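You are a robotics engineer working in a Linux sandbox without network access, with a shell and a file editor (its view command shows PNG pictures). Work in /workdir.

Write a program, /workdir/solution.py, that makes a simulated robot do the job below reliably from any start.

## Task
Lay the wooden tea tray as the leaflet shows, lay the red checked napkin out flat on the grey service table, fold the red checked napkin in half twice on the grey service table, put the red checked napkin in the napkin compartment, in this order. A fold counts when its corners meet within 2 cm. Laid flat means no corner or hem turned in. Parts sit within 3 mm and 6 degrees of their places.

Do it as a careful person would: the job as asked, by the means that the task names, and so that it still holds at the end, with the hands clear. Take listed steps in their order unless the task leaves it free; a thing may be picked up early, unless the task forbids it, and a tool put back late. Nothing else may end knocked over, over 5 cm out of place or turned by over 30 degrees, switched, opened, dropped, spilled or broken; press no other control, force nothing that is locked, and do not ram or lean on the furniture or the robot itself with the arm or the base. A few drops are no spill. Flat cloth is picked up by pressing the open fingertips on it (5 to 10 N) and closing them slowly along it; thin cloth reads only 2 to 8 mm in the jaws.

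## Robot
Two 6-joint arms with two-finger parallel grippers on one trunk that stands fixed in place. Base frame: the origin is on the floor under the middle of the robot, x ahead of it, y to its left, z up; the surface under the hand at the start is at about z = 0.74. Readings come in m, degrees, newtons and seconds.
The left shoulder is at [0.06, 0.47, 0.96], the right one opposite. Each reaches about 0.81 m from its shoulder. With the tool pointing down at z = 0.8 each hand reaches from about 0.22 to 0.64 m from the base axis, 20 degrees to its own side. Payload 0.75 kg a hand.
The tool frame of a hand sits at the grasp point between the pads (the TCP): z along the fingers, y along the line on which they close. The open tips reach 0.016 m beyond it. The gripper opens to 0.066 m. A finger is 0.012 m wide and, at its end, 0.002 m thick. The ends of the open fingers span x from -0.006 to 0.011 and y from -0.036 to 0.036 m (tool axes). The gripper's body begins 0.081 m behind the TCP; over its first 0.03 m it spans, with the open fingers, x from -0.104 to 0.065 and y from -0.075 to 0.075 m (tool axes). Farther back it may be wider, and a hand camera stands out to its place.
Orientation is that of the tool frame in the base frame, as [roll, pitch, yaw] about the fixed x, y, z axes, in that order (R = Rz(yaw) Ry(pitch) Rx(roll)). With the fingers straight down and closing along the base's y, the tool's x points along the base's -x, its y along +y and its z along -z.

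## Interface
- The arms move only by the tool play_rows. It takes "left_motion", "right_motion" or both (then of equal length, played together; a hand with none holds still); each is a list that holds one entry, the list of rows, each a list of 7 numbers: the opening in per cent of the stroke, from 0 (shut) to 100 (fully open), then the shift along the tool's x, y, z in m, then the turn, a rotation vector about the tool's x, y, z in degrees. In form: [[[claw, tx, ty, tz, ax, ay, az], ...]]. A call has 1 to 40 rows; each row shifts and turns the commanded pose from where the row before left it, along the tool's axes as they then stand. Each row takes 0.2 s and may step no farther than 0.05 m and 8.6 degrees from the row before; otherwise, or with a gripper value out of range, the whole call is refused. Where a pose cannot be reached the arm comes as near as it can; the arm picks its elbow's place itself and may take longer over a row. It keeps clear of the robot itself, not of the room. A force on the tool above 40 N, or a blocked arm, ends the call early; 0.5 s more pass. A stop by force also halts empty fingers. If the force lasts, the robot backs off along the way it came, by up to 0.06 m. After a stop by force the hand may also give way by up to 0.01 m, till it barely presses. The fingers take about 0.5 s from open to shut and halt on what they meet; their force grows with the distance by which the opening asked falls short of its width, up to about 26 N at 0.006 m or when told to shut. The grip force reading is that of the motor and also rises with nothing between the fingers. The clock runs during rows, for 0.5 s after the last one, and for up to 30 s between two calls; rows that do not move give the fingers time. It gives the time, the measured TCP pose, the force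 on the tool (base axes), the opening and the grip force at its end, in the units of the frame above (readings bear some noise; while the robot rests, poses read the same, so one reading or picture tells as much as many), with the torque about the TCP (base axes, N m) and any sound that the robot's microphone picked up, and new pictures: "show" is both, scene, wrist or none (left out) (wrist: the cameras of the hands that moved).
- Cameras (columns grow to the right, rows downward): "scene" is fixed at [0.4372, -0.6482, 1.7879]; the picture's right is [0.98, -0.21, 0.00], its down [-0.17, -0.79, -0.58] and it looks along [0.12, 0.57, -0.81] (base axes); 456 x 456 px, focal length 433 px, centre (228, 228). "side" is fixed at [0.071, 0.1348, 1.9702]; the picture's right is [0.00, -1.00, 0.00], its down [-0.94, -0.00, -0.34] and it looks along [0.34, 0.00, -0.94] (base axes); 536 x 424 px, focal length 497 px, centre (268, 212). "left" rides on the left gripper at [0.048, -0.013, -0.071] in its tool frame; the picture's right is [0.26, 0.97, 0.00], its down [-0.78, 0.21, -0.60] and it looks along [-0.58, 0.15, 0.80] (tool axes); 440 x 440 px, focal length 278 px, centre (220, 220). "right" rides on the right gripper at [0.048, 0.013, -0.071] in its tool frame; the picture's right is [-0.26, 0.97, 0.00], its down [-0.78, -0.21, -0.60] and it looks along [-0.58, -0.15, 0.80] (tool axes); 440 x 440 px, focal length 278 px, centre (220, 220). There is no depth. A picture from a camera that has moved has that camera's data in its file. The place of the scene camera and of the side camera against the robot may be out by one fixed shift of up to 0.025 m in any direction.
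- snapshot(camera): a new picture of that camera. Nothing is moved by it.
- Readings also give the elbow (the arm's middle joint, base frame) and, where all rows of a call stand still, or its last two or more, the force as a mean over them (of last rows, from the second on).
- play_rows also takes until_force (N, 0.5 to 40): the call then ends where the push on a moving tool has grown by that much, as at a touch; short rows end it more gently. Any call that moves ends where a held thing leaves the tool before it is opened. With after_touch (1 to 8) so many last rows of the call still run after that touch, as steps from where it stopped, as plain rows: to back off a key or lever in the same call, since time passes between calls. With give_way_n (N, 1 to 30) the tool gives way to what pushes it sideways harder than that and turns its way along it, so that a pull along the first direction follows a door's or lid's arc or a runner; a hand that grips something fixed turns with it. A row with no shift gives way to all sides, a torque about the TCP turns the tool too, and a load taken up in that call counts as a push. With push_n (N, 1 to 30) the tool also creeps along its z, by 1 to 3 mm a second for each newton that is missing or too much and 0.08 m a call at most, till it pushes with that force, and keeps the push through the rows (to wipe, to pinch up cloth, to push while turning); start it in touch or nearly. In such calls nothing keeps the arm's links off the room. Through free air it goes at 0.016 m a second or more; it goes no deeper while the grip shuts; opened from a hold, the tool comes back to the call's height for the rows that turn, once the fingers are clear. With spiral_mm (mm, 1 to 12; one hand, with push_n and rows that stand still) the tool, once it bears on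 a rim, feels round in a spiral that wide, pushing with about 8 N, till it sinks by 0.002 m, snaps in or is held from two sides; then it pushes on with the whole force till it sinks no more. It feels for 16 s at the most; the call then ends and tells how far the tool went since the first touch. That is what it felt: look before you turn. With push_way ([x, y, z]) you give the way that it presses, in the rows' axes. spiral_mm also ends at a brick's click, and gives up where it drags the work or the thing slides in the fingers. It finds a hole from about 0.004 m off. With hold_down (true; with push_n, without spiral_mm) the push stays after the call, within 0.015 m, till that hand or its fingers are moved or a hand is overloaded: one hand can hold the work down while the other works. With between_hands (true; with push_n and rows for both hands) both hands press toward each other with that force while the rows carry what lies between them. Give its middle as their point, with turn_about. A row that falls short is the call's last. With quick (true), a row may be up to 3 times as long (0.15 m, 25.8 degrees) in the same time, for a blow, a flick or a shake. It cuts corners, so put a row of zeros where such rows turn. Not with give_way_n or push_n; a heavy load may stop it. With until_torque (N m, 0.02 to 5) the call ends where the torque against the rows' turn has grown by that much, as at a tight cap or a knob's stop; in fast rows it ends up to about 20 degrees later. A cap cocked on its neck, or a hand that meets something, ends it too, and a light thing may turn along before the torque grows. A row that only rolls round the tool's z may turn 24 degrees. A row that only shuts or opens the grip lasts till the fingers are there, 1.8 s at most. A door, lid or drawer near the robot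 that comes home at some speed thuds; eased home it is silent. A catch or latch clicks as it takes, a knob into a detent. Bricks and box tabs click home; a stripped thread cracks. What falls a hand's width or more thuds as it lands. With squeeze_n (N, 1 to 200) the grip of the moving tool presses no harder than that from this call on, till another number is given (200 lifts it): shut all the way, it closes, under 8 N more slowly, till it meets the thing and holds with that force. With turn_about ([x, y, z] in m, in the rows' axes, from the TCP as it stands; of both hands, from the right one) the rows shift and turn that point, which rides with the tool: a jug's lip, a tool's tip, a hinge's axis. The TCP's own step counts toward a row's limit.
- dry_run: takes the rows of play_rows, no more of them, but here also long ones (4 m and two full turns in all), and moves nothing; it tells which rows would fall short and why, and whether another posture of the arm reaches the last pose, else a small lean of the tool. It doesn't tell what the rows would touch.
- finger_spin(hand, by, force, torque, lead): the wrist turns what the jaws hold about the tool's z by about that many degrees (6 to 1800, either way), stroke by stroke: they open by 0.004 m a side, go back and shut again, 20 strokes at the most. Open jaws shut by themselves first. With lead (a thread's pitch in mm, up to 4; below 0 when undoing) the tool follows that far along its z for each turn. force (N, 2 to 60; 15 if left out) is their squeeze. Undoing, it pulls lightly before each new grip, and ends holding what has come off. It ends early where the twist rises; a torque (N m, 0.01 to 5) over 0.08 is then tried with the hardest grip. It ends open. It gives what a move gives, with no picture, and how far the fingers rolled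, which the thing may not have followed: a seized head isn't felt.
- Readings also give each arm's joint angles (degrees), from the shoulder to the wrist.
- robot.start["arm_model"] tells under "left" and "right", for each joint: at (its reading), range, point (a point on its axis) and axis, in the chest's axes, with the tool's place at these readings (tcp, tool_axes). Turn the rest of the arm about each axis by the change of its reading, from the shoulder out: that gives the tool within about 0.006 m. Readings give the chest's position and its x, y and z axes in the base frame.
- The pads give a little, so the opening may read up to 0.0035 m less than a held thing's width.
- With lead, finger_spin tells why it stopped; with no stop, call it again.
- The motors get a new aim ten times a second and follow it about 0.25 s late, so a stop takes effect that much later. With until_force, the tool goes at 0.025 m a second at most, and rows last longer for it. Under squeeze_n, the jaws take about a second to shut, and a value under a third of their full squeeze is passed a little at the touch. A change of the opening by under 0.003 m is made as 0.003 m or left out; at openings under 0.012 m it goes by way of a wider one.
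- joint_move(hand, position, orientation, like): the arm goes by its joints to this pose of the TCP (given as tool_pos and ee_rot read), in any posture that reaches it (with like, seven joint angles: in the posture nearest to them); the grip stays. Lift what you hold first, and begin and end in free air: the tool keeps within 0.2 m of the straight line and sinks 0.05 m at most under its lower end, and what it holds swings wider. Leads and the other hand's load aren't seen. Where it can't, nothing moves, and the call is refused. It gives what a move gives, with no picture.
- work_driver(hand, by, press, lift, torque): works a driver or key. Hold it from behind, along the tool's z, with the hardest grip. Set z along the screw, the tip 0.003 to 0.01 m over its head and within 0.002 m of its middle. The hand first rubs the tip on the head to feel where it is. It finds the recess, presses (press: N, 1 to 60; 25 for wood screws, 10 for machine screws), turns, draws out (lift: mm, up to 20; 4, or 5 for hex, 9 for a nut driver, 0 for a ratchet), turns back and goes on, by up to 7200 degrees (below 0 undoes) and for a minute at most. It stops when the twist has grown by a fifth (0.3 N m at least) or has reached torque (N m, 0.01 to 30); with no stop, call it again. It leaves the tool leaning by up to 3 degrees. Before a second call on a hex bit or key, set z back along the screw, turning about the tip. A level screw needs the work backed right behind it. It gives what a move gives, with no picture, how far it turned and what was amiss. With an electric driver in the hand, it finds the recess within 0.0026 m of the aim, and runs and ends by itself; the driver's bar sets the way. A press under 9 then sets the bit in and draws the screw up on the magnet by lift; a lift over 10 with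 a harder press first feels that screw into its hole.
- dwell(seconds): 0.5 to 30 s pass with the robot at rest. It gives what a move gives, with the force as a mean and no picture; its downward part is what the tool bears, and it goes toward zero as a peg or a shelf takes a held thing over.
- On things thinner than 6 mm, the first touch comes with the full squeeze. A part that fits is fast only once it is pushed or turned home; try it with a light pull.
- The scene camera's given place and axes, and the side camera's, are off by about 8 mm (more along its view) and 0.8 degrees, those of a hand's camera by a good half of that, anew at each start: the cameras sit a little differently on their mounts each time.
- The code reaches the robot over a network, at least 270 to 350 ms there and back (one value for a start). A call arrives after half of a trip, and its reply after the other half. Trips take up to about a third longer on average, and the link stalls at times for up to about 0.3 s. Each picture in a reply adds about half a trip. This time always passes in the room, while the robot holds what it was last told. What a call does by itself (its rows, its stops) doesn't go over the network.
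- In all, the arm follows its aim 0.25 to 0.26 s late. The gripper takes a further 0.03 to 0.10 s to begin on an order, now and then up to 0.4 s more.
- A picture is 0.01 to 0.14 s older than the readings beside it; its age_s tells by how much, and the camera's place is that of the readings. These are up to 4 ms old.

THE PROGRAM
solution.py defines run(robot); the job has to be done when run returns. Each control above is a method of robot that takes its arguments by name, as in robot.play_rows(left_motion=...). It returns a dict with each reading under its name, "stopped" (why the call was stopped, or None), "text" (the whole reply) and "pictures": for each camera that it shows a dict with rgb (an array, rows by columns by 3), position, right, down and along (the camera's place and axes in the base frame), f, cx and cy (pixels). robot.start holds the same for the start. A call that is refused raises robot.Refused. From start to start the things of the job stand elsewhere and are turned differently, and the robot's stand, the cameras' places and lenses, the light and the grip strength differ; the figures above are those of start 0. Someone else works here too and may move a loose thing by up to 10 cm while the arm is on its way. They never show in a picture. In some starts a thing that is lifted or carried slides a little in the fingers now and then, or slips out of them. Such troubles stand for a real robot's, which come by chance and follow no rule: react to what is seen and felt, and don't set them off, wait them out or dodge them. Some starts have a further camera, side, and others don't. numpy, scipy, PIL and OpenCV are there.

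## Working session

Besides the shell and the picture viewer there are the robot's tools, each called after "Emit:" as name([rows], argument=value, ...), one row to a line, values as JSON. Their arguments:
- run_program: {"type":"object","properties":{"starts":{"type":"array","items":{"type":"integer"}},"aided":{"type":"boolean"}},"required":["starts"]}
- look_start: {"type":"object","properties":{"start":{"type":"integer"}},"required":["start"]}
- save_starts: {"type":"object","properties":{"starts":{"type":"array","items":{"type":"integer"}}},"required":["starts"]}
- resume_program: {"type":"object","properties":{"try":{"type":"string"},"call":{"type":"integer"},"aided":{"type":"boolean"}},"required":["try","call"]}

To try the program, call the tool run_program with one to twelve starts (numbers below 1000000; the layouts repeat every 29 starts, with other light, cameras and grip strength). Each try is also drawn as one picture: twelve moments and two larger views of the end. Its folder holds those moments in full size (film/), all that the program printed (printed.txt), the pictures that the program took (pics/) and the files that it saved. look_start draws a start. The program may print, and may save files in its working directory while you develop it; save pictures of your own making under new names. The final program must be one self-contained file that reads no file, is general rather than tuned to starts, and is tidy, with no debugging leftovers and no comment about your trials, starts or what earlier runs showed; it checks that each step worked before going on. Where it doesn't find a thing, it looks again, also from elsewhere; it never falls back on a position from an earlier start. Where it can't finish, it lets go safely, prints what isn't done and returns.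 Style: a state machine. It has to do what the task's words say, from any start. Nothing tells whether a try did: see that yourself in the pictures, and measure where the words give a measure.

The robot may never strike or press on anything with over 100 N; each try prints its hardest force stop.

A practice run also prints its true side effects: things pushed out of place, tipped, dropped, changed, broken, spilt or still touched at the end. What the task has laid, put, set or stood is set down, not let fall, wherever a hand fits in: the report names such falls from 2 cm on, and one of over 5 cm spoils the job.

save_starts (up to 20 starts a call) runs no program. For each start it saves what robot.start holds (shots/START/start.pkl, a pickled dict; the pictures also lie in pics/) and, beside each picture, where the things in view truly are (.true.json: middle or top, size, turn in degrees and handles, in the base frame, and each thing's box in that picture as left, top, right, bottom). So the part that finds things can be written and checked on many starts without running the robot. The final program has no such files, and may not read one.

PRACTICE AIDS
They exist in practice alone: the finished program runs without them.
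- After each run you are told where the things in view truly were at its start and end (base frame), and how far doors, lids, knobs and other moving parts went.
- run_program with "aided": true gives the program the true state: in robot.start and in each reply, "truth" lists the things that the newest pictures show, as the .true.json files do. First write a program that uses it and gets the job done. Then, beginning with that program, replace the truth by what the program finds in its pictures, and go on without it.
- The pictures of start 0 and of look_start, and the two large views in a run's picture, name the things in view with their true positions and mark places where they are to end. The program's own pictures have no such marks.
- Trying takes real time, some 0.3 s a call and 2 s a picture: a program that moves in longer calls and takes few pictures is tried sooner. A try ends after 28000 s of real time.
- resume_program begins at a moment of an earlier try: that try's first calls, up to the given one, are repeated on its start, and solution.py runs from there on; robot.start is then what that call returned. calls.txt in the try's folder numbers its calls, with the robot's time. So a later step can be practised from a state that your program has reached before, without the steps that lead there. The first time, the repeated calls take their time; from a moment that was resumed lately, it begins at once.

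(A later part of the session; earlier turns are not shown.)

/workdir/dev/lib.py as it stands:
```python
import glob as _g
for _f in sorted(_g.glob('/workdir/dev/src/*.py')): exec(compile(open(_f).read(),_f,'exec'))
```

```bash
cd /workdir/dev; cat xn.py xo.py xr.py xs.py xu.py
```

```text
"""napkin experiments: lift and lay twice, then hang from the middle"""
from lib import *
import os,sys,glob,pickle,re
np.set_printoptions(precision=3,suppress=True,linewidth=200)
MOCK=os.getcwd()=='/tmp/mock'
def start_no():
    m=re.search(r'start(\d+)',os.getcwd()); return int(m.group(1)) if m else int(sys.argv[1])
SPH=np.array([[0,y,-.095,.024] for y in(-.052,-.026,0,.026,.052)]+[[-.045,0,-.105,.025],[-.078,0,-.1,.03],[.048,0,-.078,.022],[0,0,-.135,.035],[0,0,-.17,.03],[0,0,-.2,.035],[0,.025,-.055,.022],[0,-.025,-.055,.022],[0,0,-.02,.02]])
def balls(h,P):
    j=joints_of(h,P); el=SHOULDERS[h]+UPPER_ARM*(spin(j[0])@turn([0,-j[1],0]))[:,0]; w=P([0,0,-.2])
    return np.r_[P(SPH[:,:3]),w+np.linspace(.15,1,7)[:,None]*(el-w)],np.r_[SPH[:,3],[.035]*7]
def clearance(K):
    (a,ra),(b,rb)=balls('left',K['left']),balls('right',K['right']); return (np.linalg.norm(a[:,None]-b,axis=2)-ra[:,None]-rb).min()
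def plat(P):
    c,r=hand_balls(P,0.0); d=np.hypot(np.maximum(c[:,0]-PLATFORM_FRONT,0),np.maximum(c[:,2]-PLATFORM_TOP,0)); return (d-r).min()
def fine(h,P): return within_reach(h,P) and joints_of(h,P)[2]>33 and joints_of(h,P)[4]>22 and plat(P)>.010
def tilted(h,point,R):
    ax=np.cross(unit(level(point-SHOULDERS[h])),UP)
    for t in sorted(range(-60,61),key=abs):
        Q=turn(ax*t)@R; P=Pose(point-Q@TIP,Q)
        if within_reach(h,P): return P
    print('  NO TILT',h,point); return Pose(point-R@TIP,R)
def mm(v): return ','.join(str(int(round(x*1000))) for x in v)
class X:
    def __init__(s,robot): s.r=robot; s.rig=Rig(robot)
    def calib(s):
        for f in sorted(glob.glob(f'/workdir/runs/*_start{start_no()}/log.pkl'))[::-1]:
            try: n=[e['notes'] for e in pickle.load(open(f,'rb')) if isinstance(e,dict) and 'cal' in e.get('notes',{})][-1]
            except Exception: continue
            for h in HANDS: a=s.rig[h]; a.offsets,a.shift,p,R=n['cal'][h]; a.mount=Pose(p,R)
            s.tray=Pose(*n['tray']); s.r.note(cal=n['cal'],tray=n['tray']); break
        else: raise Trouble('no calibration')
        s.edge=s.tray.p[0]-.208
    def N(s): return s.r.truth['red checked napkin']
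    def C(s): return np.array(s.N()['own_corners'])
    def say(s,tag,u=None,cam='scene'):
        s.r.tag=tag
        if cam: s.r.snapshot(camera=cam)
        C=s.C(); d=np.linalg.norm(C[:,None]-C,axis=2); R=spin(90-u if u is not None else 0); P=C@R.T
        print('%-9s 0-3 %-7s 1-2 %-7s'%(tag,mm((P[0]-P[3])[:2]),mm((P[1]-P[2])[:2])),*(['2-3 %-7s max %d'%(mm((P[2]-P[3])[:2]),round(d.max()*1000))] if d[0,1]<.2 else []),'z',mm(C[:,2]-.74),'top',round(s.N()['top_z']*1000-740),'open',s.N()['lies_open'],'w',*[round(s.rig[h].opening*1e4) for h in HANDS],'t%.0f'%s.r.last['time'])
    def run(s,K,tag,**kw):
        s.r.tag=tag; st=s.rig.follow({h:[k[h] for k in K] for h in K[0]},**kw); c=min(map(clearance,K)) if len(K[0])>1 else 1
        t=[l for l in s.r.log[-1]['text'].split('\n') if 'short by' in l]
        if st or c<.011 or t: print('  !',tag,round(c*1000),(st or '')[:80],[x[:10]+x[55:120] for x in t])
    def see(s,tag,c,sep=.36,z=.25):
        s.run([Span(np.array([*c,0]),90,sep,(0,0)).poses(z)],tag,opening=FULL_OPENING,rest=1,show=True,step=.04); V=list(s.rig.views.values())
        return None if MOCK else Cloth(V,np.array([*c,0]))
    def edges(s,span,w):
        if MOCK: return {h:(span.end(h)+.01*span.outward(h),.016) for h in HANDS}
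        return look_at_edges(s.rig,span,w)
    def grab(s,span,w,push=6):
        rig=s.rig; G={h:span.upright(h) for h in HANDS}
        pressed=press_down(rig,G,w,push); land={h:rig[h].pose(toe(G[h].R))-span.end(h) for h in HANDS}; gather(rig,HANDS,pressed); R=spin(90-span.bearing)
        new=span.through(*[rig[h].pose(toe(G[h].R)) for h in HANDS])
        s.run([new.poses(.03)],s.r.tag,opening=0,step=.008,rest=1)
        print('  grab land',*[mm(R@land[h]) for h in HANDS],'shut',*[mm((R@(new.end(h)-span.end(h)))[:2]) for h in HANDS],'w',*[round(rig[h].opening*1e4) for h in HANDS],'len',round(new.length*1000))
        if min(rig[h].opening for h in HANDS)<.0007: raise Trouble('no pinch')
        return new
    def rolled(s,span,h,z,want):
        P=span.upright(h,z); ax=heading(span.bearing)
        for r in sorted(range(-60,61),key=lambda r:abs(r-want)):
            Q=P.turned(turn(r*ax),span.end(h,z))
            if within_reach(h,Q): return Q
        print('  NOREACH',h,span.centre,z); return P
    def lay(s,end,way,prof,roll=0,tag='lay'):
        sg=np.sign(np.cross(heading(end.bearing),-UP)@-way)
        K=[{h:s.rolled(replace(end,centre=end.centre-d*way),h,z,sg*roll*min(1,i)) for h in HANDS} for i,(d,z) in enumerate(prof)]
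        s.run([{h:K[0][h].raised(.012) for h in HANDS},K[0]],tag,step=.025,rest=1)
        if tag.endswith('!'): s.say('hang',end.bearing)
        s.run(K[1:],tag,step=.02,rest=1); return K[-1]
    def relift(s,end,way,back=.10):
        s.run([replace(end,centre=end.centre-f*back*way).poses(z) for f,z in((.3,.08),(1,.175))],'relift',step=.03)
    def release(s,P,way):
        s.rig.grip(P,.022,1); s.run([{h:P[h].shifted(a*way+u*UP) for h in P} for a,u in((.012,.006),(.03,.025),(.02,.13))],s.r.tag,step=.015)
    def fold1(s,shift,prof,x=.455,y=.06):
        s.see('start',(.42,.05)); C=s.C()[[1,2,0,3]]
        span=Span(None,0,0,(8,8)).through(C[2:].mean(0),C[:2].mean(0)); span.length-=.03; span.centre=span.centre-shift*heading(span.bearing-90)
        s.r.tag='pinch'; E=s.edges(span,.045); span=s.grab(span.through(*[E[h][0]-.012*span.outward(h) for h in HANDS]),.045)
        end=replace(span,centre=np.array([x,y,0]),bearing=90,leans=(10,20)); way=heading(0)
        s.run([replace(span,leans=(12,18)).poses(.17)],'F1 up',step=.025)
        s.release(s.lay(end,way,prof,tag='F1'),way); cl=s.see('F1 done',(x-.06,y)); s.say('F1 done'); return cl
    def leaning(s,span):
        for a,b in sorted(product(range(-20,21,2),range(8,45,2)),key=lambda l:(l[0]-4)**2+l[1]**2):
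            t=replace(span,leans=(a,b)); K=[{h:t.upright(h,z) for h in HANDS} for z in(0,.055)]
            if all(fine(h,k[h]) for k in K for h in HANDS) and clearance(K[0])>.014: return t
        print('  NOLEANS'); return replace(span,leans=(-9,32))
    def fold2(s,w,far,lays,push=6,heel=.5):
        C=s.C() if not MOCK else np.array([[.295,.22,.74],[.295,-.10,.74],[.295,-.10,.74],[.295,.22,.74]])
        A,B=C[[0,3]].mean(0) if norm(C[0]-C[3])<.014 else C[0]-[0,.002,0],C[[1,2]].mean(0); e=unit(np.cross(level(A-B),UP)); mid=(A+B)/2
        span=s.leaning(Span(None,0,0,(0,20),(True,False)).through(mid+.15*e,mid+.0*e))
        s.run([{'left':span.pose('left',.16).shifted(np.array([.02,.08,0])),'right':span.pose('right',.16).shifted(np.array([0,-.06,0]))}],'pinch2',opening=w,step=.04)
        E=s.edges(span,w); strip=E['right'][1]
        span=s.leaning(span.through(E['left'][0]-far*e,E['right'][0]+np.clip(heel*strip,.005,.009)*e))
        print('  F2 near',mm([(E['right'][0]-mid)@e]),'strip',mm([strip]),'far',mm([(E['left'][0]-mid)@e]),'leans',span.leans,'b %.1f'%span.bearing)
        span=s.grab(span,w,push); way=heading(180); end=replace(span,centre=np.array([max(.28,s.edge+.025),-.012,0]),bearing=90)
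        top=end.centre-.24*way
        s.run([span.poses(.18)]+[replace(span,centre=span.centre+f*(level(top-span.centre)),bearing=span.bearing+f*(90-span.bearing)).poses(.18) for f in(.25,.5,.75)],'F2 up',step=.025)
        for k,(prof,roll,tension) in enumerate(lays):
            if k: s.relift(end,way)
            P=s.lay(replace(end,length=end.length+tension),way,prof,roll,'F2'+'!'*(k==0)); s.say('F2 lay%d'%k)
        s.release(P,way); s.run([{'left':P['left'].shifted(np.array([0,.12,.2])),'right':P['right'].shifted(np.array([0,-.05,.2]))}],'F2 off',step=.04)
        cl=s.see('F2 done',(end.centre[0]+.1,0),.32,.2); s.say('F2 done'); return cl
    def middle(s,cl):
        if MOCK: return np.array([.28,.065,.74]),heading(-45)
        c=cl.corners[np.argmax((cl.corners-s.C().mean(0))@unit(level(cl.centre-s.C().mean(0))))]; return c,unit(level(s.C().mean(0)-c))
    def take(s,cl,mode):
        rig=s.rig; h='right'; tip,n=s.middle(cl); s.r.tag='take'
        if mode=='scoop':
            pin,w,drop=.035,.049,.003; inner=at_height(tip+pin*n,TABLE_Z+.002); f=min((bearing(n)+90,bearing(n)-90),key=lambda a:abs(wrap(a-60)))
            make=lambda l:standing_on(inner-w/2*n,facing(f,l)).turned(turn(-np.degrees(drop/w)*np.cross(UP,n)),inner)
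        else:
            pin,w=.022,.044; f=min((bearing(n),bearing(n)+180),key=lambda a:abs(wrap(a-70))); make=lambda l:standing_on(at_height(tip+pin*n,TABLE_Z+.002),facing(f,l))
        l=next((l for l in range(6,45) if all(fine(h,P) for P in(make(l),make(l).raised(.04),make(l).shifted(.03*n)))),30); G=make(l)
        rig.travel(h,G.raised(.04),opening=w,rest=1,show=True); pressed=press_down(rig,{h:G},w,7); gather(rig,[h],pressed,n if mode=='scoop' else None); w0=rig[h].opening
        p=at_height(rig[h].pose(TIP),TABLE_Z); R=facing(f,l); reach=norm(level(s.C().mean(0)-p)) if not MOCK else .2
        s.run([{h:tilted(h,p+.03*UP,R)}],'take',opening=0,step=.01,rest=1,show=True); print('  take',mode,'lean',l,'w',round(w0*1e4),round(rig[h].opening*1e4),'reach',round(reach*1000))
        if rig[h].opening<.0007: raise Trouble('no hold')
        s.run([{h:tilted(h,p+d*n+z*UP,R)} for d,z in((.03,.11),(.09,.18),(.15,.225))],'hoist',step=.03,rest=1); return n,R,pin
    def hang_lay(s,held,middle,b,travel,tag):
        n,R,pin=held; h='right'; way=heading(b); R=spin(wrap(b-bearing(n),180))@R; E=at_height(middle-pin*way,TABLE_Z); L=.228-pin; up=middle[2]-TABLE_Z
        K=[{h:tilted(h,E-d*way+(z+up)*UP,R)} for d,z in((travel,L+.035),(travel,L+.008),(travel-.04,L-.008),(.65*L,.75*L),(.38*L,.51*L),(.15*L,.24*L),(0,.016))]
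        s.run(K[:1],tag,step=.03,rest=2); s.say('hang',b+90); s.run(K[1:],tag,step=.02,rest=1); s.say(tag+' low',b+90)
        s.rig.grip([h],.022,2); s.run([{h:K[-1][h].shifted(pin*a*way+z*UP)} for a,z in((.7,.022),(.7,.12))],tag,step=.012)
"""napkin experiments: second fold laid toward the tray, carried by the spine"""
from xn import *
Y=np.array([0,1.,0]); EX=np.array([1.,0,0])
class X2(X):
    def close(s,G,pressed,to,shift={}):
        rig=s.rig; rows={}
        for h in G:
            widths=np.r_[np.linspace(rig[h].claw,max(to[h],.0125),8 if rig[h].claw>.03 else 3),2*[max(to[h],.004)]]; d=rig[h].pose.R.T@shift.get(h,0*UP)
            rows[h]=[[100*b/FULL_OPENING*(b>.01),*d*(a-b)/2,0,0,0] for a,b in zip(widths,widths[1:])]; rig[h].direction[1]=-1
        return rig.play(rows,**pressed)
    def land(s,G,w,push,across,tol=.0025):
        rig=s.rig; A=dict(G); log=[]
        for k in range(2):
            pressed=press_down(rig,A,w,push); err={h:(rig[h].pose(toe(G[h].R))-G[h](toe(G[h].R)))@across for h in G}; log.append(mm(err.values()))
            if max(map(abs,err.values()))<tol or k: break
            A={h:A[h].shifted(-.7*err[h]*across) for h in G}; rig.follow({h:[rig[h].pose.raised(.014)] for h in G},step=.01)
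        return pressed,log
    def fold1(s,left,comb,x,y):
        rig=s.rig; s.see('start',(.42,.05)); C=s.C()[[1,2,0,3]]; w=.045
        span=Span(None,0,0,(left[1],8)).through(C[2:].mean(0),C[:2].mean(0)); span.length-=.03
        s.r.tag='pinch'; E=s.edges(span,w); span=span.through(E['left'][0]-left[0]*span.outward('left'),E['right'][0]-.012*span.outward('right'))
        G={h:span.upright(h) for h in HANDS}; pressed,log=s.land(G,w,6,heading(span.bearing-90)); s.close(G,pressed,dict(left=0,right=0))
        span=span.through(*[rig[h].pose(toe(G[h].R)) for h in HANDS]); s.run([span.poses(.03)],'pinch',opening=0,step=.008,rest=1)
        print('  F1 land',*log,'w',*[round(rig[h].opening*1e4) for h in HANDS])
        if min(rig[h].opening for h in HANDS)<.0007: raise Trouble('no pinch')
        end=replace(span,centre=np.array([x,y,0]),bearing=90,leans=(left[1]+2,20)); way=EX
        s.run([replace(span,leans=(left[1]+4,18)).poses(.17)],'F1 up',step=.025)
        P=s.lay(end,way,((.26,.165),(.21,.145),(.16,.128),(.10,.09),(.04,.037),(0,.012)),tag='F1'); s.say('F1 low')
        if comb: rig.grip(P,.022,1); s.run([{h:P[h].shifted(a*way+u*UP) for h in P} for a,u in((.004,-.004),(comb,-.004),(comb+.006,.02),(.02,.13))],'F1',step=.008)
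        else: s.release(P,way)
        cl=s.see('F1 done',(x-.06,y)); s.say('F1 done'); return cl
    def fold2(s,w,far,deeper,lays,aim=-.001,push=6):
        rig=s.rig; C=s.C() if not MOCK else np.array([[.295,.22,.74],[.295,-.10,.74],[.295,-.10,.74],[.295,.22,.74]])
        A,B=C[[0,3]].mean(0) if norm(C[0]-C[3])<.014 else C[0]-[0,.002,0],C[[1,2]].mean(0); n=unit(level(A-B)); e=np.cross(n,UP); mid=(A+B)/2+aim*n
        span=s.leaning(Span(None,0,0,(0,20),(True,False)).through(mid+.15*e-.001*n,mid+.0*e))
        s.run([{'left':span.pose('left',.16).shifted(np.array([.02,.08,0])),'right':span.pose('right',.16).shifted(np.array([0,-.06,0]))}],'pinch2',opening=w,step=.04)
        E=s.edges(span,w); strip=E['right'][1]; heel=E['right'][0]+np.clip(.45*strip,.005,.009)*e; deeper=deeper and deeper+strip-(heel-E['right'][0])@e
        span=s.leaning(span.through(E['left'][0]-far*e,heel+deeper*e)); first=span.through(span.end('left'),heel)
        G={h:first.upright(h) for h in HANDS}; pressed,log=s.land(G,w,push,n); s.r.snapshot(camera='right'); s.r.snapshot(camera='left')
        s.close(G,pressed,dict(left=0,right=.014 if deeper else 0))
        if deeper:
            h='right'; s.r.snapshot(camera=h); P=rig[h].pose; T=Pose(at_height(P.p+deeper*e,G[h].p[2]),G[h].R)
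            rig.go(h,Pose(at_height(P.p,G[h].p[2]+.006),G[h].R),T.raised(.006),T.raised(-.003),opening=.019,step=.006,rest=1); rig.grip([h],.019,2,**pressed); s.r.snapshot(camera=h); s.close([h],pressed,{h:0})
        new=span.through(*[rig[h].pose(toe(G[h].R)) for h in HANDS]); off=[mm([(new.end(h)-span.end(h))@n,(new.end(h)-span.end(h))@e]) for h in HANDS]; span=new
        s.run([span.poses(.03)],'pinch2',opening=0,step=.008,rest=1)
        print('  F2 strip',mm([strip]),'leans',span.leans,'land',*log,'shut',*off,'w',*[round(rig[h].opening*1e4) for h in HANDS],'len',mm([span.length]))
        if min(rig[h].opening for h in HANDS)<.0007: raise Trouble('no pinch')
        way=-Y; end=replace(span,centre=np.array([span.centre[0],-.015,0]),bearing=0)
        s.run([span.poses(.18)],'F2 up',step=.025); prof=((.215,.158),(.17,.138),(.13,.118),(.085,.08),(.035,.035),(0,.012))
        for k,(roll,drift) in enumerate(lays):
            if k: s.relift(end,way)
            K=[{h:s.rolled(replace(end,centre=end.centre-d*(way+drift*EX)),h,z,roll*(h=='right')) for h in HANDS} for d,z in prof]
            s.run([{h:K[0][h].raised(.012) for h in HANDS},K[0]],'F2',step=.025,rest=1)
            if k==0: s.say('hang',180)
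            s.run(K[1:],'F2',step=.02,rest=1); s.say('F2 lay%d'%k,180)
        P=K[-1]; s.release(P,way); s.run([{'left':P['left'].shifted(np.array([0,.2,.2])),'right':P['right'].shifted(np.array([0,-.1,.2]))}],'F2 off',step=.04)
        cl=s.see('F2 done',(end.centre[0],.06),.32,.2); s.say('F2 done',180); return cl
< truncated lines 181-244 >
...ff),'along',mm(along),'shut',mm(sh),'w',*[round(rig[h].opening*1e4) for h in HANDS])
        if min(rig[h].opening for h in HANDS)<.0007: raise Trouble('no pinch')
        way=heading(head); end=replace(span,centre=np.array([*end_at,0]),bearing=head-90); prof=((.215,.158),(.17,.138),(.13,.118),(.085,.08),(.035,.035),(0,.012))
        top=end.centre-.215*way
        s.run([span.poses(.18)]+[replace(span,centre=span.centre+f*(level(top-span.centre)),bearing=span.bearing+f*(end.bearing-span.bearing)).poses(.18) for f in(.25,.5,.75)],'F2 up',step=.025)
        for k,roll in enumerate(rolls):
            if k: s.relift(end,way)
            P=s.lay(end,way,prof,roll,'F2'+'!'*(k==0)); s.say('F2 lay%d'%k,end.bearing)
        s.release(P,way); s.run([{'left':PARKED['left'],'right':viewpoint(rig['right'],at_height(end.centre-.07*way,TABLE_Z),.22,0,0)}],'F2 off',step=.045,opening=FULL_OPENING,rest=1,show=True)
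        s.say('F2 done',end.bearing); return end,head
    def carry(s,cl,head,pin,drop=.002,push=7,z=.045,out=.009,trail=.11):
        rig=s.rig; h='right'; s.r.tag='take'; box=s.tray(COMPARTMENT)
        n=-heading(head); c=at_height(cl.centre+.07*n,TABLE_Z); f=wrap(head+90)
        try: reach=Cloth([rig.views[h]],c,.16,TABLE_Z+.006).edge(c,-n,.015)[0]
        except Trouble: reach=.075; print('  spine hidden')
        edge=c-n*reach; print('  spine',mm([reach]))
        w=pin+out; inner=at_height(edge+pin*n,TABLE_Z+.003); make=lambda l:standing_on(inner-w/2*n,facing(f,l)).turned(turn(-np.degrees(drop/w)*np.cross(UP,n)),inner)
        l=next((l for l in sorted(range(-44,45,2),key=abs) if all(fine(h,P) for P in(make(l),make(l).raised(.04),make(l).shifted(.02*n)))),None)
        if l is None: raise Trouble('no reach for take')
        G=make(l); rig.travel(h,G.raised(.05),opening=w,rest=1,show=True); pressed,log=s.land({h:G},w,push,n,1); s.close([h],pressed,{h:0},{h:n}); w0=rig[h].opening; s.say('C shut',head-90)
        p=at_height(rig[h].pose(TIP),TABLE_Z); one=lambda q,z,t,l=0:{h:tilted(h,at_height(q,TABLE_Z+z),facing(t+90,l))}
        s.run([one(p-.008*n,.03,head,l)],'take',opening=0,step=.008,rest=1); print('  take lean',l,log,'w',round(w0*1e4),round(rig[h].opening*1e4)); s.say('C lift',head-90)
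        if rig[h].opening<.0007: raise Trouble('no hold')
        E=box-(.088-pin)*Y; p=p-.008*n; K=[]; t=head; l0=l
        for q,zz in((box+.19*Y,z),(box+.07*Y,z),(box-.02*Y,z-.005),(E,.018)):
            m=int(norm(level(q-p))/.02)+1; d=level(q-p)/m; z0=K and zl or .03
            for i in range(m):
                t+=np.degrees(np.sin(np.radians(bearing(d)-t))*norm(d)/trail); p=p+d; l*=.8; zl=z0+(zz-z0)*(i+1)/m; K.append(one(p,zl,t,l))
            if len(K)==m: first=m
        s.run(K[:first],'carry',step=.025); s.say('C turn',t-90); s.run(K[first:],'carry',step=.025,rest=1); s.say('C low',180)
        P=K[-1][h]; rig.grip([h],.022,2); s.run([{h:P.shifted(-pin*.7*Y).raised(u)} for u in(.022,.12)],'carry',step=.012)
        s.r.tag='C done'; rig.travel(h,viewpoint(rig[h],box,.28,0,0),opening=FULL_OPENING,rest=1,show=True); s.say('C done',180); print('  in box',mm((s.N()['centre']-box)[:2]),'t %.0f'%t)
"""napkin experiments: near-hand roll, carry by the open edge"""
from xr import *
def bez(a,ta,b,tb,n=40):
    d=norm(level(b-a))/3; t=np.linspace(0,1,n)[:,None]; P=[a,a+d*heading(ta),b-d*heading(tb),b]
    return (1-t)**3*P[0]+3*t*(1-t)**2*P[1]+3*t*t*(1-t)*P[2]+t**3*P[3],unit((1-t)**2*(P[1]-P[0])+2*t*(1-t)*(P[2]-P[1])+t*t*(P[3]-P[2]))
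class X4(X3):
    def say(s,tag,u=None,cam='scene'):
        s.r.tag=tag
        if cam: s.r.snapshot(camera=cam)
        C=s.C()
        if norm(C[0]-C[1])>.2 and tag.startswith('F1'): return X3.say(s,tag,u,None)
        P=C@spin(90-(u if u is not None else 90)).T; d=np.linalg.norm(C[:,None]-C,axis=2)
        print('%-9s 0-3 %-7s 1-2 %-7s 2-3 %-7s max %d'%(tag,mm((P[0]-P[3])[:2]),mm((P[1]-P[2])[:2]),mm((P[2]-P[3])[:2]),round(d.max()*1000)),'Z',mm(C[:,2]-.74),'top',round(s.N()['top_z']*1000-740),'w',*[round(s.rig[h].opening*1e4) for h in HANDS if s.rig[h].opening<.02])
    def rolled(s,span,h,z,want):
        P=span.upright(h,z); ax=heading(span.bearing)
        for r in sorted(range(-60,61),key=lambda r:abs(r-want)):
            Q=P.turned(turn(r*ax),span.end(h,z))
            if within_reach(h,Q) and plat(Q)>.014 and abs(joints_of(h,Q)[5])<150 and joints_of(h,Q)[4]>24: return Q
        print('  NOREACH',h,span.centre,z); return X3.rolled(s,span,h,z,want)
    def lay(s,end,way,prof,roll=(0,0),tag='lay'):
        sg=np.sign(np.cross(heading(end.bearing),-UP)@-way)
        K=[{h:s.rolled(replace(end,centre=end.centre-d*way),h,z,sg*r*min(1,i/3)) for h,r in zip(HANDS,roll)} for i,(d,z) in enumerate(prof)]
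        s.run([{h:K[0][h].raised(.012) for h in HANDS},K[0]],tag,step=.025,rest=1)
        if tag.endswith('!'): s.say('hang',end.bearing); print('  rolls',*[[round(np.degrees(np.arcsin(k[h].R[2,1]))) for k in K] for h in HANDS])
        s.run(K[1:],tag,step=.02,rest=1); return K[-1]
    def carry2(s,end,head,c,pin,drop=.002,push=7,z=.045,out=.009,trail=.10):
        rig=s.rig; h='right'; s.r.tag='take'; box=s.tray(COMPARTMENT)
        C=s.C(); v=-heading(head); n=heading(head-90); f=wrap(head+180)
        p0=at_height(C.mean(0)-c*v,TABLE_Z) if not MOCK else end.centre+(.16-c)*v-.08*n+TABLE_Z*UP
        w=pin+out
        def make(edge,l):
            inner=at_height(edge+pin*n,TABLE_Z+.003); return standing_on(inner-w/2*n,facing(f,l)).turned(turn(-np.degrees(drop/w)*np.cross(UP,n)),inner)
        l=next((l for l in range(6,45,2) if all(fine(h,P) for P in(make(p0,l),make(p0,l).raised(.055),make(p0,l).shifted(.02*n)))),None)
        if l is None: raise Trouble('no reach for take')
        rig.travel(h,make(p0,l).raised(.055),opening=FULL_OPENING,rest=1,show=True)
        try: reach=Cloth([rig.views[h]],p0,.12,TABLE_Z+.003).edge(p0,-n,.012)[0]
        except Trouble: reach=.005; print('  edge hidden')
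        edge=p0-reach*n; G=make(edge,l); rig.go(h,G.raised(.03),opening=w)
        pressed,log=s.land({h:G},w,push,n,1); s.r.snapshot(camera=h); s.close([h],pressed,{h:0},{h:n}); w0=rig[h].opening; s.say('C shut',head-90,h)
        p=at_height(rig[h].pose(TIP),TABLE_Z); one=lambda q,z,t,l=0:{h:tilted(h,at_height(q,TABLE_Z+z),facing(t,l))}
        s.run([one(p-.008*n,.03,f,l)],'take',opening=0,step=.008,rest=1); print('  take lean',l,'reach',mm([reach]),log,'w',round(w0*1e4),round(rig[h].opening*1e4)); s.say('C lift',head-90)
        if rig[h].opening<.0007: raise Trouble('no hold')
        phi=np.degrees(np.arctan2(.08-c,.08-pin/2)); t0=head+90+phi; t1=270+phi*.65; p=p-.008*n
        E=at_height(box+spin(t1-phi-270)@np.array([.08-c-.005,-(.09-pin)-.008,0]),TABLE_Z)
        B,T=bez(p-trail*heading(t0),t0,E-trail*heading(t1),t1,16); Q=B+trail*T; K=[]
        for i,(q,t) in enumerate(zip(Q,T)):
            left=norm(level(E-q)); zz=min(.03+.008*i,z,.018+left*.35); K.append(one(q,zz,f+wrap(bearing(t)-t0),l*(.5+.5*.8**i)))
        k=int(np.argmax(Q[:,1]<box[1]+.15))
        s.run(K[1:k+1],'carry',step=.025); s.say('C turn',head-90+wrap(bearing(T[k])-t0)); s.run(K[k+1:],'carry',step=.025,rest=1); u=t1-phi-180; s.say('C low',u)
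        P=K[-1][h]; rig.grip([h],.022,2); s.run([{h:P.shifted(-pin*.7*heading(u)).raised(a)} for a in(.022,.12)],'carry',step=.012)
        s.r.tag='C done'; rig.travel(h,viewpoint(rig[h],box,.28,0,0),opening=FULL_OPENING,rest=1,show=True); s.say('C done',u); print('  in box',mm((s.N()['centre']-box)[:2]))
"""napkin experiments: touchdown, re-lift by the spine, low drag"""
from xs import *
PROF={'A':(((.215,.158),(.17,.138),(.13,.118),(.085,.08),(.035,.035),(0,.012)),.02),
      'B':(((.232,.156),(.19,.146),(.15,.132),(.11,.105),(.07,.07),(.035,.038),(0,.012)),.045),
      'C':(((.232,.156),(.19,.146),(.15,.132),(.11,.105),(.07,.07),(.035,.038),(0,.012)),.02)}
class X5(X4):
    def lay2(s,end,way,kind,roll,tag):
        prof,step=PROF[kind]; sg=np.sign(np.cross(heading(end.bearing),-UP)@-way); n=len(prof)
        K=[{h:s.rolled(replace(end,centre=end.centre-d*way),h,z,sg*r*min(1,.5+i/8)) for h,r in zip(HANDS,roll)} for i,(d,z) in enumerate(prof)]
        s.run([{h:K[0][h].raised(.012) for h in HANDS},K[0]],tag,step=.025,rest=2); s.say('hang',end.bearing)
        s.run(K[1:],tag,step=step,rest=1); P=K[-1]
        s.release(P,way); s.run([{'left':P['left'].shifted(np.array([0.03,.12,.2])),'right':viewpoint(s.rig['right'],at_height(end.centre-.09*way,TABLE_Z),.24,0,0)}],tag+' off',step=.045,opening=FULL_OPENING,rest=1,show=True)
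        s.say(tag+' done',end.bearing,None)
    def pinch2(s,w,far,heel,push=6,bias=(0,0),slow=8):
        rig=s.rig; C=s.C() if not MOCK else np.array([[.295,.22,.74],[.295,-.10,.74],[.295,-.10,.74],[.295,.22,.74]])
        A,B=C[[0,3]].mean(0),C[[1,2]].mean(0); n=unit(level(A-B)); e=np.cross(n,UP); mid=(A+B)/2
        span=s.leaning(Span(None,0,0,(0,20),(True,False)).through(mid+.15*e,mid+.0*e))
        s.run([{'left':span.pose('left',.16).shifted(np.array([.02,.08,0])),'right':span.pose('right',.16).shifted(np.array([0,-.06,0]))}],'pinch2',opening=w,step=.04)
        E=s.aim(span,w,dict(left=(.012,.026),right=(.011,.02)),dict(left=(n,0),right=(n,1))); strip=E['right'][1]
        span=s.leaning(span.through(E['left'][0]-far*e+bias[0]*n,E['right'][0]+(strip+heel)*e+bias[1]*n))
        G={h:span.upright(h) for h in HANDS}; pressed,log=s.land(G,w,push,n,.002); along=[(rig[h].pose(toe(G[h].R))-span.end(h))@e for h in HANDS]
        off=[s.seen('left',G['left'],-e,(.006,.02),n),s.seen('right',G['right'],e,(.011-heel,.02-heel),n)]
        s.close(G,pressed,dict(left=0,right=0)); ws=[round(rig[h].opening*1e4) for h in HANDS]
        for k in range(0):
            empty=[h for h in HANDS if rig[h].opening<.0012]
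            if not empty: break
            rig.follow({h:[G[h].raised(.02)] for h in empty},step=.01); rig.grip(empty,w+.006,2)
            pressed,_=s.land({h:G[h].shifted(.002*e) for h in empty},w+.006,push+2,n,1); s.close(empty,pressed,dict(left=0,right=0)); ws+=[round(rig[h].opening*1e4) for h in empty]
        new=span.through(*[rig[h].pose(toe(G[h].R)) for h in HANDS]); sh=[(new.end(h)-span.end(h))@n for h in HANDS]; span=new
        s.run([span.poses(.03)],'pinch2',opening=0,step=.01)
        print('  F2 strip',mm([strip]),'land',log[-1],'seen',mm(off),'along',mm(along),'shut',mm(sh),'w',*ws,'len',mm([span.length]))
        if min(rig[h].opening for h in HANDS)<.0007: raise Trouble('no pinch')
        return span
    def fold2(s,span,head,end_at,kind,roll,tension=0):
        way=heading(head); end=replace(span,centre=np.array([*end_at,0]),bearing=head-90,length=span.length+tension); top=end.centre-.225*way
        s.run([span.poses(.18)]+[replace(span,centre=span.centre+f*(level(top-span.centre)),bearing=span.bearing+f*(end.bearing-span.bearing),length=span.length+f*tension).poses(.18) for f in(.25,.5,.75)],'F2 up',step=.025)
        s.lay2(end,way,kind,roll,'F2'); return end
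    def again(s,end,kind,roll,pin=.024,out=.009,push=6):
        rig=s.rig; v=heading(end.bearing-90); w=pin+out; s.r.tag='again'
        span=replace(end,centre=end.centre-.012*v,length=end.length-.008,leans=(end.leans[0]+2,end.leans[1]+2)); s.run([span.poses(.13),span.poses(.06)],'again',opening=FULL_OPENING,rest=1,show=True); E=[]
        for h in HANDS:
            p=span.end(h)+.03*v
            try: reach=Cloth([rig.views[h]],p,.1,TABLE_Z+.006).edge(p,-v,.008)[0]
            except Trouble: reach=.042; print('  hidden',h)
            E.append(p-reach*v+(pin-w/2)*v if not MOCK else span.end(h))
        span=span.through(*E); G={h:span.upright(h,.002).turned(turn(-np.degrees(.002/w)*np.cross(UP,v)),span.end(h)) for h in HANDS}
        s.run([{h:G[h].raised(.03) for h in HANDS}],'again',opening=w)
        pressed,log=s.land(G,w,push,v,1); s.close(G,pressed,dict(left=0,right=0),{h:v for h in HANDS})
        span=span.through(*[rig[h].pose(toe(G[h].R)) for h in HANDS]); s.run([replace(span,centre=span.centre-.006*v).poses(.03)],'again',opening=0,step=.01)
        print('  again at',*[mm([(e-end.centre)@v]) for e in E],'w',*[round(rig[h].opening*1e4) for h in HANDS])
        if min(rig[h].opening for h in HANDS)<.0007: raise Trouble('no pinch')
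        new=replace(span,centre=end.centre,bearing=end.bearing); s.relift(new,-v); s.lay2(new,-v,kind,roll,'F3'); return new
    def carry(s,cl,head,pin,low,drop=.002,push=7,z=.045,out=.009,trail=.11,step=.025,spread=0):
        rig=s.rig; h='right'; s.r.tag='take'; box=s.tray(COMPARTMENT)
        n=-heading(head); c=at_height(cl.centre+.07*n,TABLE_Z); f=wrap(head+90)
        try: reach=Cloth([rig.views[h]],c,.16,TABLE_Z+.006).edge(c,-n,.015)[0]
        except Trouble: reach=.085; print('  spine hidden')
        edge=c-n*reach
        w=pin+out; inner=at_height(edge+pin*n,TABLE_Z+.003); make=lambda l:standing_on(inner-w/2*n,facing(f,l)).turned(turn(-np.degrees(drop/w)*np.cross(UP,n)),inner)
        l=next((l for l in sorted(range(-44,45,2),key=abs) if all(fine(h,P) for P in(make(l),make(l).raised(.04),make(l).shifted(.02*n)))),None)
        if l is None: raise Trouble('no reach for take')
        G=make(l); rig.travel(h,G.raised(.05),opening=w,rest=1); pressed,log=s.land({h:G},w,push,n,1); s.close([h],pressed,{h:0},{h:n}); w0=rig[h].opening
        p=at_height(rig[h].pose(TIP),TABLE_Z); one=lambda q,z,t,l=0:{h:tilted(h,at_height(q,TABLE_Z+z),facing(t+90,l))}
        s.run([one(p-.008*n,min(low,.03),head,l)],'take',opening=0,step=.008,rest=1); s.say('C lift',head-90)
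        if rig[h].opening<.0007: raise Trouble('no hold')
        E=box-(.092-pin)*Y-.008*EX; p=p-.008*n; K=[]; t=head; zl=min(low,.03)
        for q,zz in((box+.2*Y-.008*EX,low),(box+.155*Y-.008*EX,z),(box+.07*Y-.008*EX,z),(box-.0*Y-.008*EX,min(z-.005,low+.012)),(E,.018)):
            m=int(norm(level(q-p))/.02)+1; d=level(q-p)/m; z0=zl
            for i in range(m):
                t+=np.degrees(np.sin(np.radians(bearing(d)-t))*norm(d)/trail); p=p+d; l*=.8; zl=z0+(zz-z0)*(i+1)/m; K.append(one(p,zl,t,l))
            if len(K)==m: first=m; t1=t
        s.run(K[:first],'carry',step=step); s.run(K[first:],'carry',step=step,rest=1)
        P=K[-1][h]; s.say('C low',180)
        if spread:
            G=standing_on(at_height(P(TIP),TABLE_Z+.009),facing(t+90,0)); rig.go(h,G.raised(-.003),step=.005,rest=1); pressed={'push_n':3,'push_way':(-G.R[2]).tolist()}
            rig.grip([h],0,2,**pressed); d=rig[h].pose.R.T@(-Y); ws=np.r_[0,np.linspace(.014,spread,5)]
            rig.play({h:[[100*b/FULL_OPENING,*(0*d*(b-a)/2),0,0,0] for a,b in zip(ws,ws[1:])]},**pressed); s.run([{h:G.raised(u)} for u in(.03,.12)],'carry',step=.012)
        else: rig.grip([h],.022,2); s.run([{h:P.shifted(-pin*.7*Y).raised(u)} for u in(.022,.12)],'carry',step=.012)
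        s.r.tag='C done'; rig.travel(h,viewpoint(rig[h],box,.28,0,0),opening=FULL_OPENING,rest=1,show=True); s.say('C done',180,None); print('  in box',mm((s.N()['centre']-box)[:2]),'t %.0f'%t)
```

```bash
cd /workdir/dev; cat src/g_folding.py src/f_napkin.py; cat tab.py p.sh; ls ../runs | cut -c1-3 | sort | uniq -c | tr '\n' ' '
```

```text
# ---------------------------------------------------------------- handling the napkin

def facing(forward, lean):
    """Tool axes with the camera behind, the fingers leaning forward, and the jaws closing across that."""
    return spin(forward) @ turn([0, -lean, 0]) @ DOWN


def toe(axes):
    """The point between the finger ends that meets the table first, in the tool frame."""
    return TIP - [0.005 * np.clip(axes[2, 0] / 0.1, -1, 1), 0, 0]


def standing_on(point, axes):
    return Pose(point - axes @ toe(axes), axes)


@dataclass
class Span:
    """Both hands on one line over the table, the left one ahead along its bearing, the jaws closing across it."""
    centre: np.ndarray
    bearing: float
    length: float
    leans: tuple
    cameras_inward: tuple = (False, False)

    def outward(self, hand):
        return heading(self.bearing) * (1 if hand == "left" else -1)

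    def end(self, hand, height=0.0):
        return at_height(self.centre + self.length / 2 * self.outward(hand), TABLE_Z + height)

    def through(self, left, right):
        return replace(self, centre=(left + right) / 2, bearing=bearing(left - right), length=norm(level(left - right)))

    def upright(self, hand, height=0.0):
        """A hand's pose at its end of the line, with both fingertips equally high."""
        index, outward = HANDS.index(hand), self.outward(hand)
        lean = self.leans[index]
        return standing_on(self.end(hand, height), facing(bearing(outward), -lean) if self.cameras_inward[index]
                           else facing(bearing(-outward), lean))

    def pose(self, hand, height):
        """The same, rolled about the line no more than the hand's reach demands."""
        upright = self.upright(hand, height)
        rolled = (upright.turned(turn(roll * self.outward(hand)), self.end(hand, height))
                  for roll in sorted(range(-55, 56), key=abs))
        return next((pose for pose in rolled if within_reach(hand, pose)), upright)

    def poses(self, height):
        return {hand: self.pose(hand, height) for hand in HANDS}


def press_down(rig, goals, opening, push):
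    """Sets the open fingertips on the cloth, both of a hand equally; gives the options that keep them pressed."""
    rig.settle({hand: goal.raised(0.014) for hand, goal in goals.items()}, within=0.0015, tries=2)
    paths = {}
    for hand, goal in goals.items():
        outward = unit(level(goal.p - SHOULDERS[hand]))
        braced = goal.turned(turn(0.8 * np.cross(UP, outward)), goal(TIP))
        paths[hand] = [goal.raised(0.006), braced.shifted(-0.003 * outward - 0.004 * UP)]
    rig.follow(paths, step=0.005, rest=1)
    pressed = {"push_n": push, "push_way": unit(sum(-goal.R[2] for goal in goals.values())).tolist()}
    rig.grip(goals, opening, 3, **pressed)
    level_fingers(rig, goals, pressed)
    return pressed


def level_fingers(rig, goals, pressed):
    """Rocks the pressed hands until the line between the fingertips slopes as in the goal poses."""
    for _ in range(2):
        errors = {hand: turn_vector(goals[hand].R @ rig[hand].pose.R.T) @ unit(np.cross(goals[hand].R[:, 1], UP))
                  for hand in goals}
        if max(map(abs, errors.values())) < 0.25:
            return
        rows = {}
        for hand, error in errors.items():
            axes, claw = rig[hand].pose.R, 100 * rig[hand].claw / FULL_OPENING
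            roll = axes.T @ unit(np.cross(axes[:, 1], UP)) * (error + 0.2 * np.sign(error)) * (abs(error) >= 0.25)
            rows[hand] = [[claw, *(TIP - turn(roll) @ TIP), *roll]] + 2 * [[claw] + 6 * [0]]
        rig.play(rows, **pressed)


def gather(rig, hands, pressed, pinned=None):
    """Shuts the pressed fingers slowly; with `pinned`, the finger on that side stays where it is."""
    rows = {}
    for hand in hands:
        widths = np.r_[np.linspace(rig[hand].claw, 0.0125, 9), 0.004, 0.004]
        toward = np.zeros(3) if pinned is None else rig[hand].pose.R.T @ pinned
        rows[hand] = [[100 * after / FULL_OPENING * (after > 0.01), *toward * (before - after) / 2, 0, 0, 0]
                      for before, after in zip(widths, widths[1:])]
        rig[hand].direction[1] = -1
    rig.play(rows, **pressed)


def look_at_edges(rig, span, opening):
    """Hovers low over both ends of a span; gives for each the cloth's edge and the breadth of its bare lower layer."""
    rig.follow({hand: [span.pose(hand, 0.12), span.pose(hand, 0.055)] for hand in HANDS}, opening, rest=1, show=True)
    found, views = {}, dict(rig.views)
    for hand in HANDS:
        end, outward, pictures = span.end(hand), span.outward(hand), [views[hand]]
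        for aside in (0.025, -0.025, None):
            try:
                reach, strip = Cloth(pictures, end, 0.1).edge(end, outward, 0.018)
                break
            except Trouble:
                if aside is None:
                    raise
                rig.go(hand, span.pose(hand, 0.08).shifted(aside * outward), rest=1, show=True)
                pictures.append(rig.views[hand])
        found[hand] = end + reach * outward, strip
    return found


def lay_down(rig, span, way, travel):
    """Draws the hanging napkin along the table until the hands arrive at the span, and lets go of it."""
    stations = [replace(span, centre=span.centre - share * travel * way).poses(height)
                for share, height in ((1, 0.152), (0.67, 0.125), (0.42, 0.085), (0.17, 0.035), (0, 0.012))]
    rig.follow({hand: [stations[0][hand]] for hand in HANDS}, step=0.02, rest=2)
    rig.follow({hand: [station[hand] for station in stations[1:]] for hand in HANDS}, step=0.02, rest=1)
    held = {hand: rig[hand].opening for hand in HANDS}
    rig.grip(HANDS, 0.022, 1)
    rig.follow({hand: [stations[-1][hand].shifted(ahead * way + up * UP)
                       for ahead, up in ((0.012, 0.006), (0.03, 0.025), (0.02, 0.13))] for hand in HANDS}, step=0.012)
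    return held


# ---------------------------------------------------------------- seeing the napkin

NAPKIN_SIDE = 0.322


def disc(radius):
    size = 2 * int(round(radius)) + 1
    return cv2.getStructuringElement(cv2.MORPH_ELLIPSE, (size, size))


def largest_patch(mask):
    labels, count = ndimage.label(mask)
    if count == 0:
        return mask.astype(bool)
    return labels == 1 + np.argmax(np.bincount(labels.ravel())[1:])


def red_and_pale(view, plan, clear):
    """Two maps over a plan, each 1 at its threshold: the napkin's red checks, and its pale stripes and hem."""
    smooth = np.log(cv2.GaussianBlur(view.rgb.astype(np.float32), (0, 0), 0.8) + 4)
    pixels = view.project(plan.points)
    colour = np.dstack([sample(smooth[..., k], pixels) for k in range(3)])
    r, g, b = np.moveaxis(colour, 2, 0)
    rough = ((r - g) - 1.5 * np.maximum(g - b, 0) > 0.3) & clear
    gap = plan.cell * ndimage.distance_transform_edt(~(rough | ((r - b > 0.35) & clear)))
    around = (gap > 0.015) & (gap < 0.05) & clear
    table = np.median(colour[around], 0) if around.any() else np.full(3, np.median(g))
    r, g, b = np.moveaxis(colour - table, 2, 0)
    return ((r - g) - 2 * np.maximum(g - b, 0)) / 0.35, (r + (r - g) - 2 * np.maximum(g - b - 0.1, 0)) / 0.35


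class Cloth:
    """The napkin's footprint on a level plane round a point, put together from one or more pictures."""

    def __init__(self, views, near, span=0.36, z=TABLE_Z + 0.001):
        self.plan = plan = Plan(near[:2] - span, near[:2] + span, 0.0015, z)
        weight, red, pale = 1e-6, 0.0, 0.0
        for view in views:
            sight, clear = plan.points - view.camera.p, plan.laid(view, view.clear) > 0.99
            share = clear * (-sight[..., 2] / np.sum(sight ** 2, -1) ** 1.5) ** 2
            maps = np.clip(red_and_pale(view, plan, clear), -1, 2)
            weight, red, pale = weight + share, red + share * maps[0], pale + share * maps[1]
        self.seen, self.red, self.pale = weight > 1e-3, red / weight, pale / weight
        checks = cv2.morphologyEx((self.red > 1).astype(np.uint8), cv2.MORPH_OPEN, disc(1))
        core = largest_patch(cv2.morphologyEx(checks, cv2.MORPH_CLOSE, disc(7)))
        border = (ndimage.distance_transform_edt(~core) < 0.02 / plan.cell) & (self.pale > 1)
        whole = cv2.morphologyEx((core | border).astype(np.uint8), cv2.MORPH_CLOSE, disc(2))
        self.mask = ndimage.binary_fill_holes(largest_patch(cv2.morphologyEx(whole, cv2.MORPH_OPEN, disc(2))))
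        self.area = self.mask.sum() * plan.cell ** 2
        if self.area < 0.001:
            raise Trouble("the napkin is not in sight")
        contour = max(cv2.findContours(self.mask.astype(np.uint8), cv2.RETR_EXTERNAL, cv2.CHAIN_APPROX_NONE)[0], key=len)
        self.rim = plan.at(contour[:, 0, ::-1])
        self.centre = plan.points[self.mask].mean(0)
        self.yaw = wrap(cv2.minAreaRect(self.rim[:, :2].astype(np.float32))[2], 90)
        self.corners = np.array([self.corner(self.yaw + diagonal) for diagonal in (45, 135, 225, 315)])

    def corner(self, diagonal):
        """Where the two stretches of the rim meet that run up to its farthest point along a bearing."""
        tip = self.rim[np.argmax(self.rim @ heading(diagonal))]
        away = self.rim - tip
        distance, side = np.linalg.norm(away, axis=1), away @ heading(diagonal + 90)
        normals, offsets = [], []
        for sign in (1, -1):
            points = self.rim[(distance > 0.008) & (distance < 0.05) & (sign * side > 0), :2]
            if len(points) < 5:
                return tip
            normal = np.linalg.svd(points - points.mean(0), full_matrices=False)[2][1]
            normals.append(normal)
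            offsets.append(normal @ points.mean(0))
        crossing = at_height(np.linalg.lstsq(np.array(normals), np.array(offsets), rcond=None)[0], tip[2])
        return crossing if norm(crossing - tip) < 0.01 else tip

    def edge(self, start, way, breadth=0.025):
        """How far the cloth reaches from a point along a direction, and how wide a red strip runs along it there.

        The strip is the lower of two layers, showing beyond the pale hem of the upper one.
        """
        steps = np.arange(-0.08, 0.4, 0.0005)
        across = np.linspace(-breadth, breadth, 21)[:, None, None] * np.cross(UP, way)
        cells = self.plan.cells(start + steps[:, None] * way + across)[..., ::-1]
        inside = sample(self.mask.astype(np.float32), cells) > 0.5
        lines, last = np.arange(len(cells)), np.max(np.arange(len(steps)) * inside, 1)
        beyond = cells[lines, np.minimum(last + 10, len(steps) - 1)]
        lines = lines[(last > 50) & (sample(self.seen.astype(np.float32), beyond) > 0.99)]
        if len(lines) < 4:
            raise Trouble("an edge of the napkin is hidden")
        inward = np.median(sample(self.red, cells[lines[:, None], last[lines, None] - np.arange(6, 50)]), 0)
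        hem = inward < 0.6 * np.maximum.accumulate(np.maximum(inward, 1.5))
        return float(np.median(steps[last[lines]])), 0.0005 * (6 + np.argmax(np.r_[hem, True]))
import glob,re,sys
for r in sys.argv[1:]:
    print('RUN',r)
    for d in sorted(glob.glob(f'../runs/{r}_start*'),key=lambda d:int(d.split('start')[1])):
        L=open(d+'/out.txt').read().split('\n'); g=lambda p:next((l for l in L if l.strip().startswith(p)),'')
        f=g('F2 strip'); v=lambda k,l=f:(re.search(k+r' ([-\d,]+)',l) or [0,'-'])[1]
        w=lambda l:(re.search(r' w (\d+ \d+)',l) or [0,'-'])[1]
        D=g('F2 done'); H=g('hang')
        print(d.split('start')[1].ljust(3),re.sub(r' tray.*','',L[0])[:38].ljust(38),'st',v('strip'),'seen',v('seen').ljust(6),'al',v('along').ljust(5),'w',w(f).ljust(6),w(H).ljust(6),'|',v('0-3',D),v('1-2',D),v('2-3',D),'max',v('max',D))
sh /workdir/dev/o.sh "$@" -e '  F1 geo' | sed 's/ top [0-9]*//; s/0-3 //; s/ 1-2 / | /; s/ 2-3 / | /; s/ w *$//' | awk '/^F1 done/{sub(/ w .*/,"")} {print}'
      1 003       3 004       8 006       4 007       6 008       6 009      12 010      12 011      12 012      12 013      12 014      12 015      12 016      12 017      12 018      12 019      12 020      12 021      12 022      12 023      12 024      12 025      12 026      12 027      12 028      12 029      12 030      12 031 
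```

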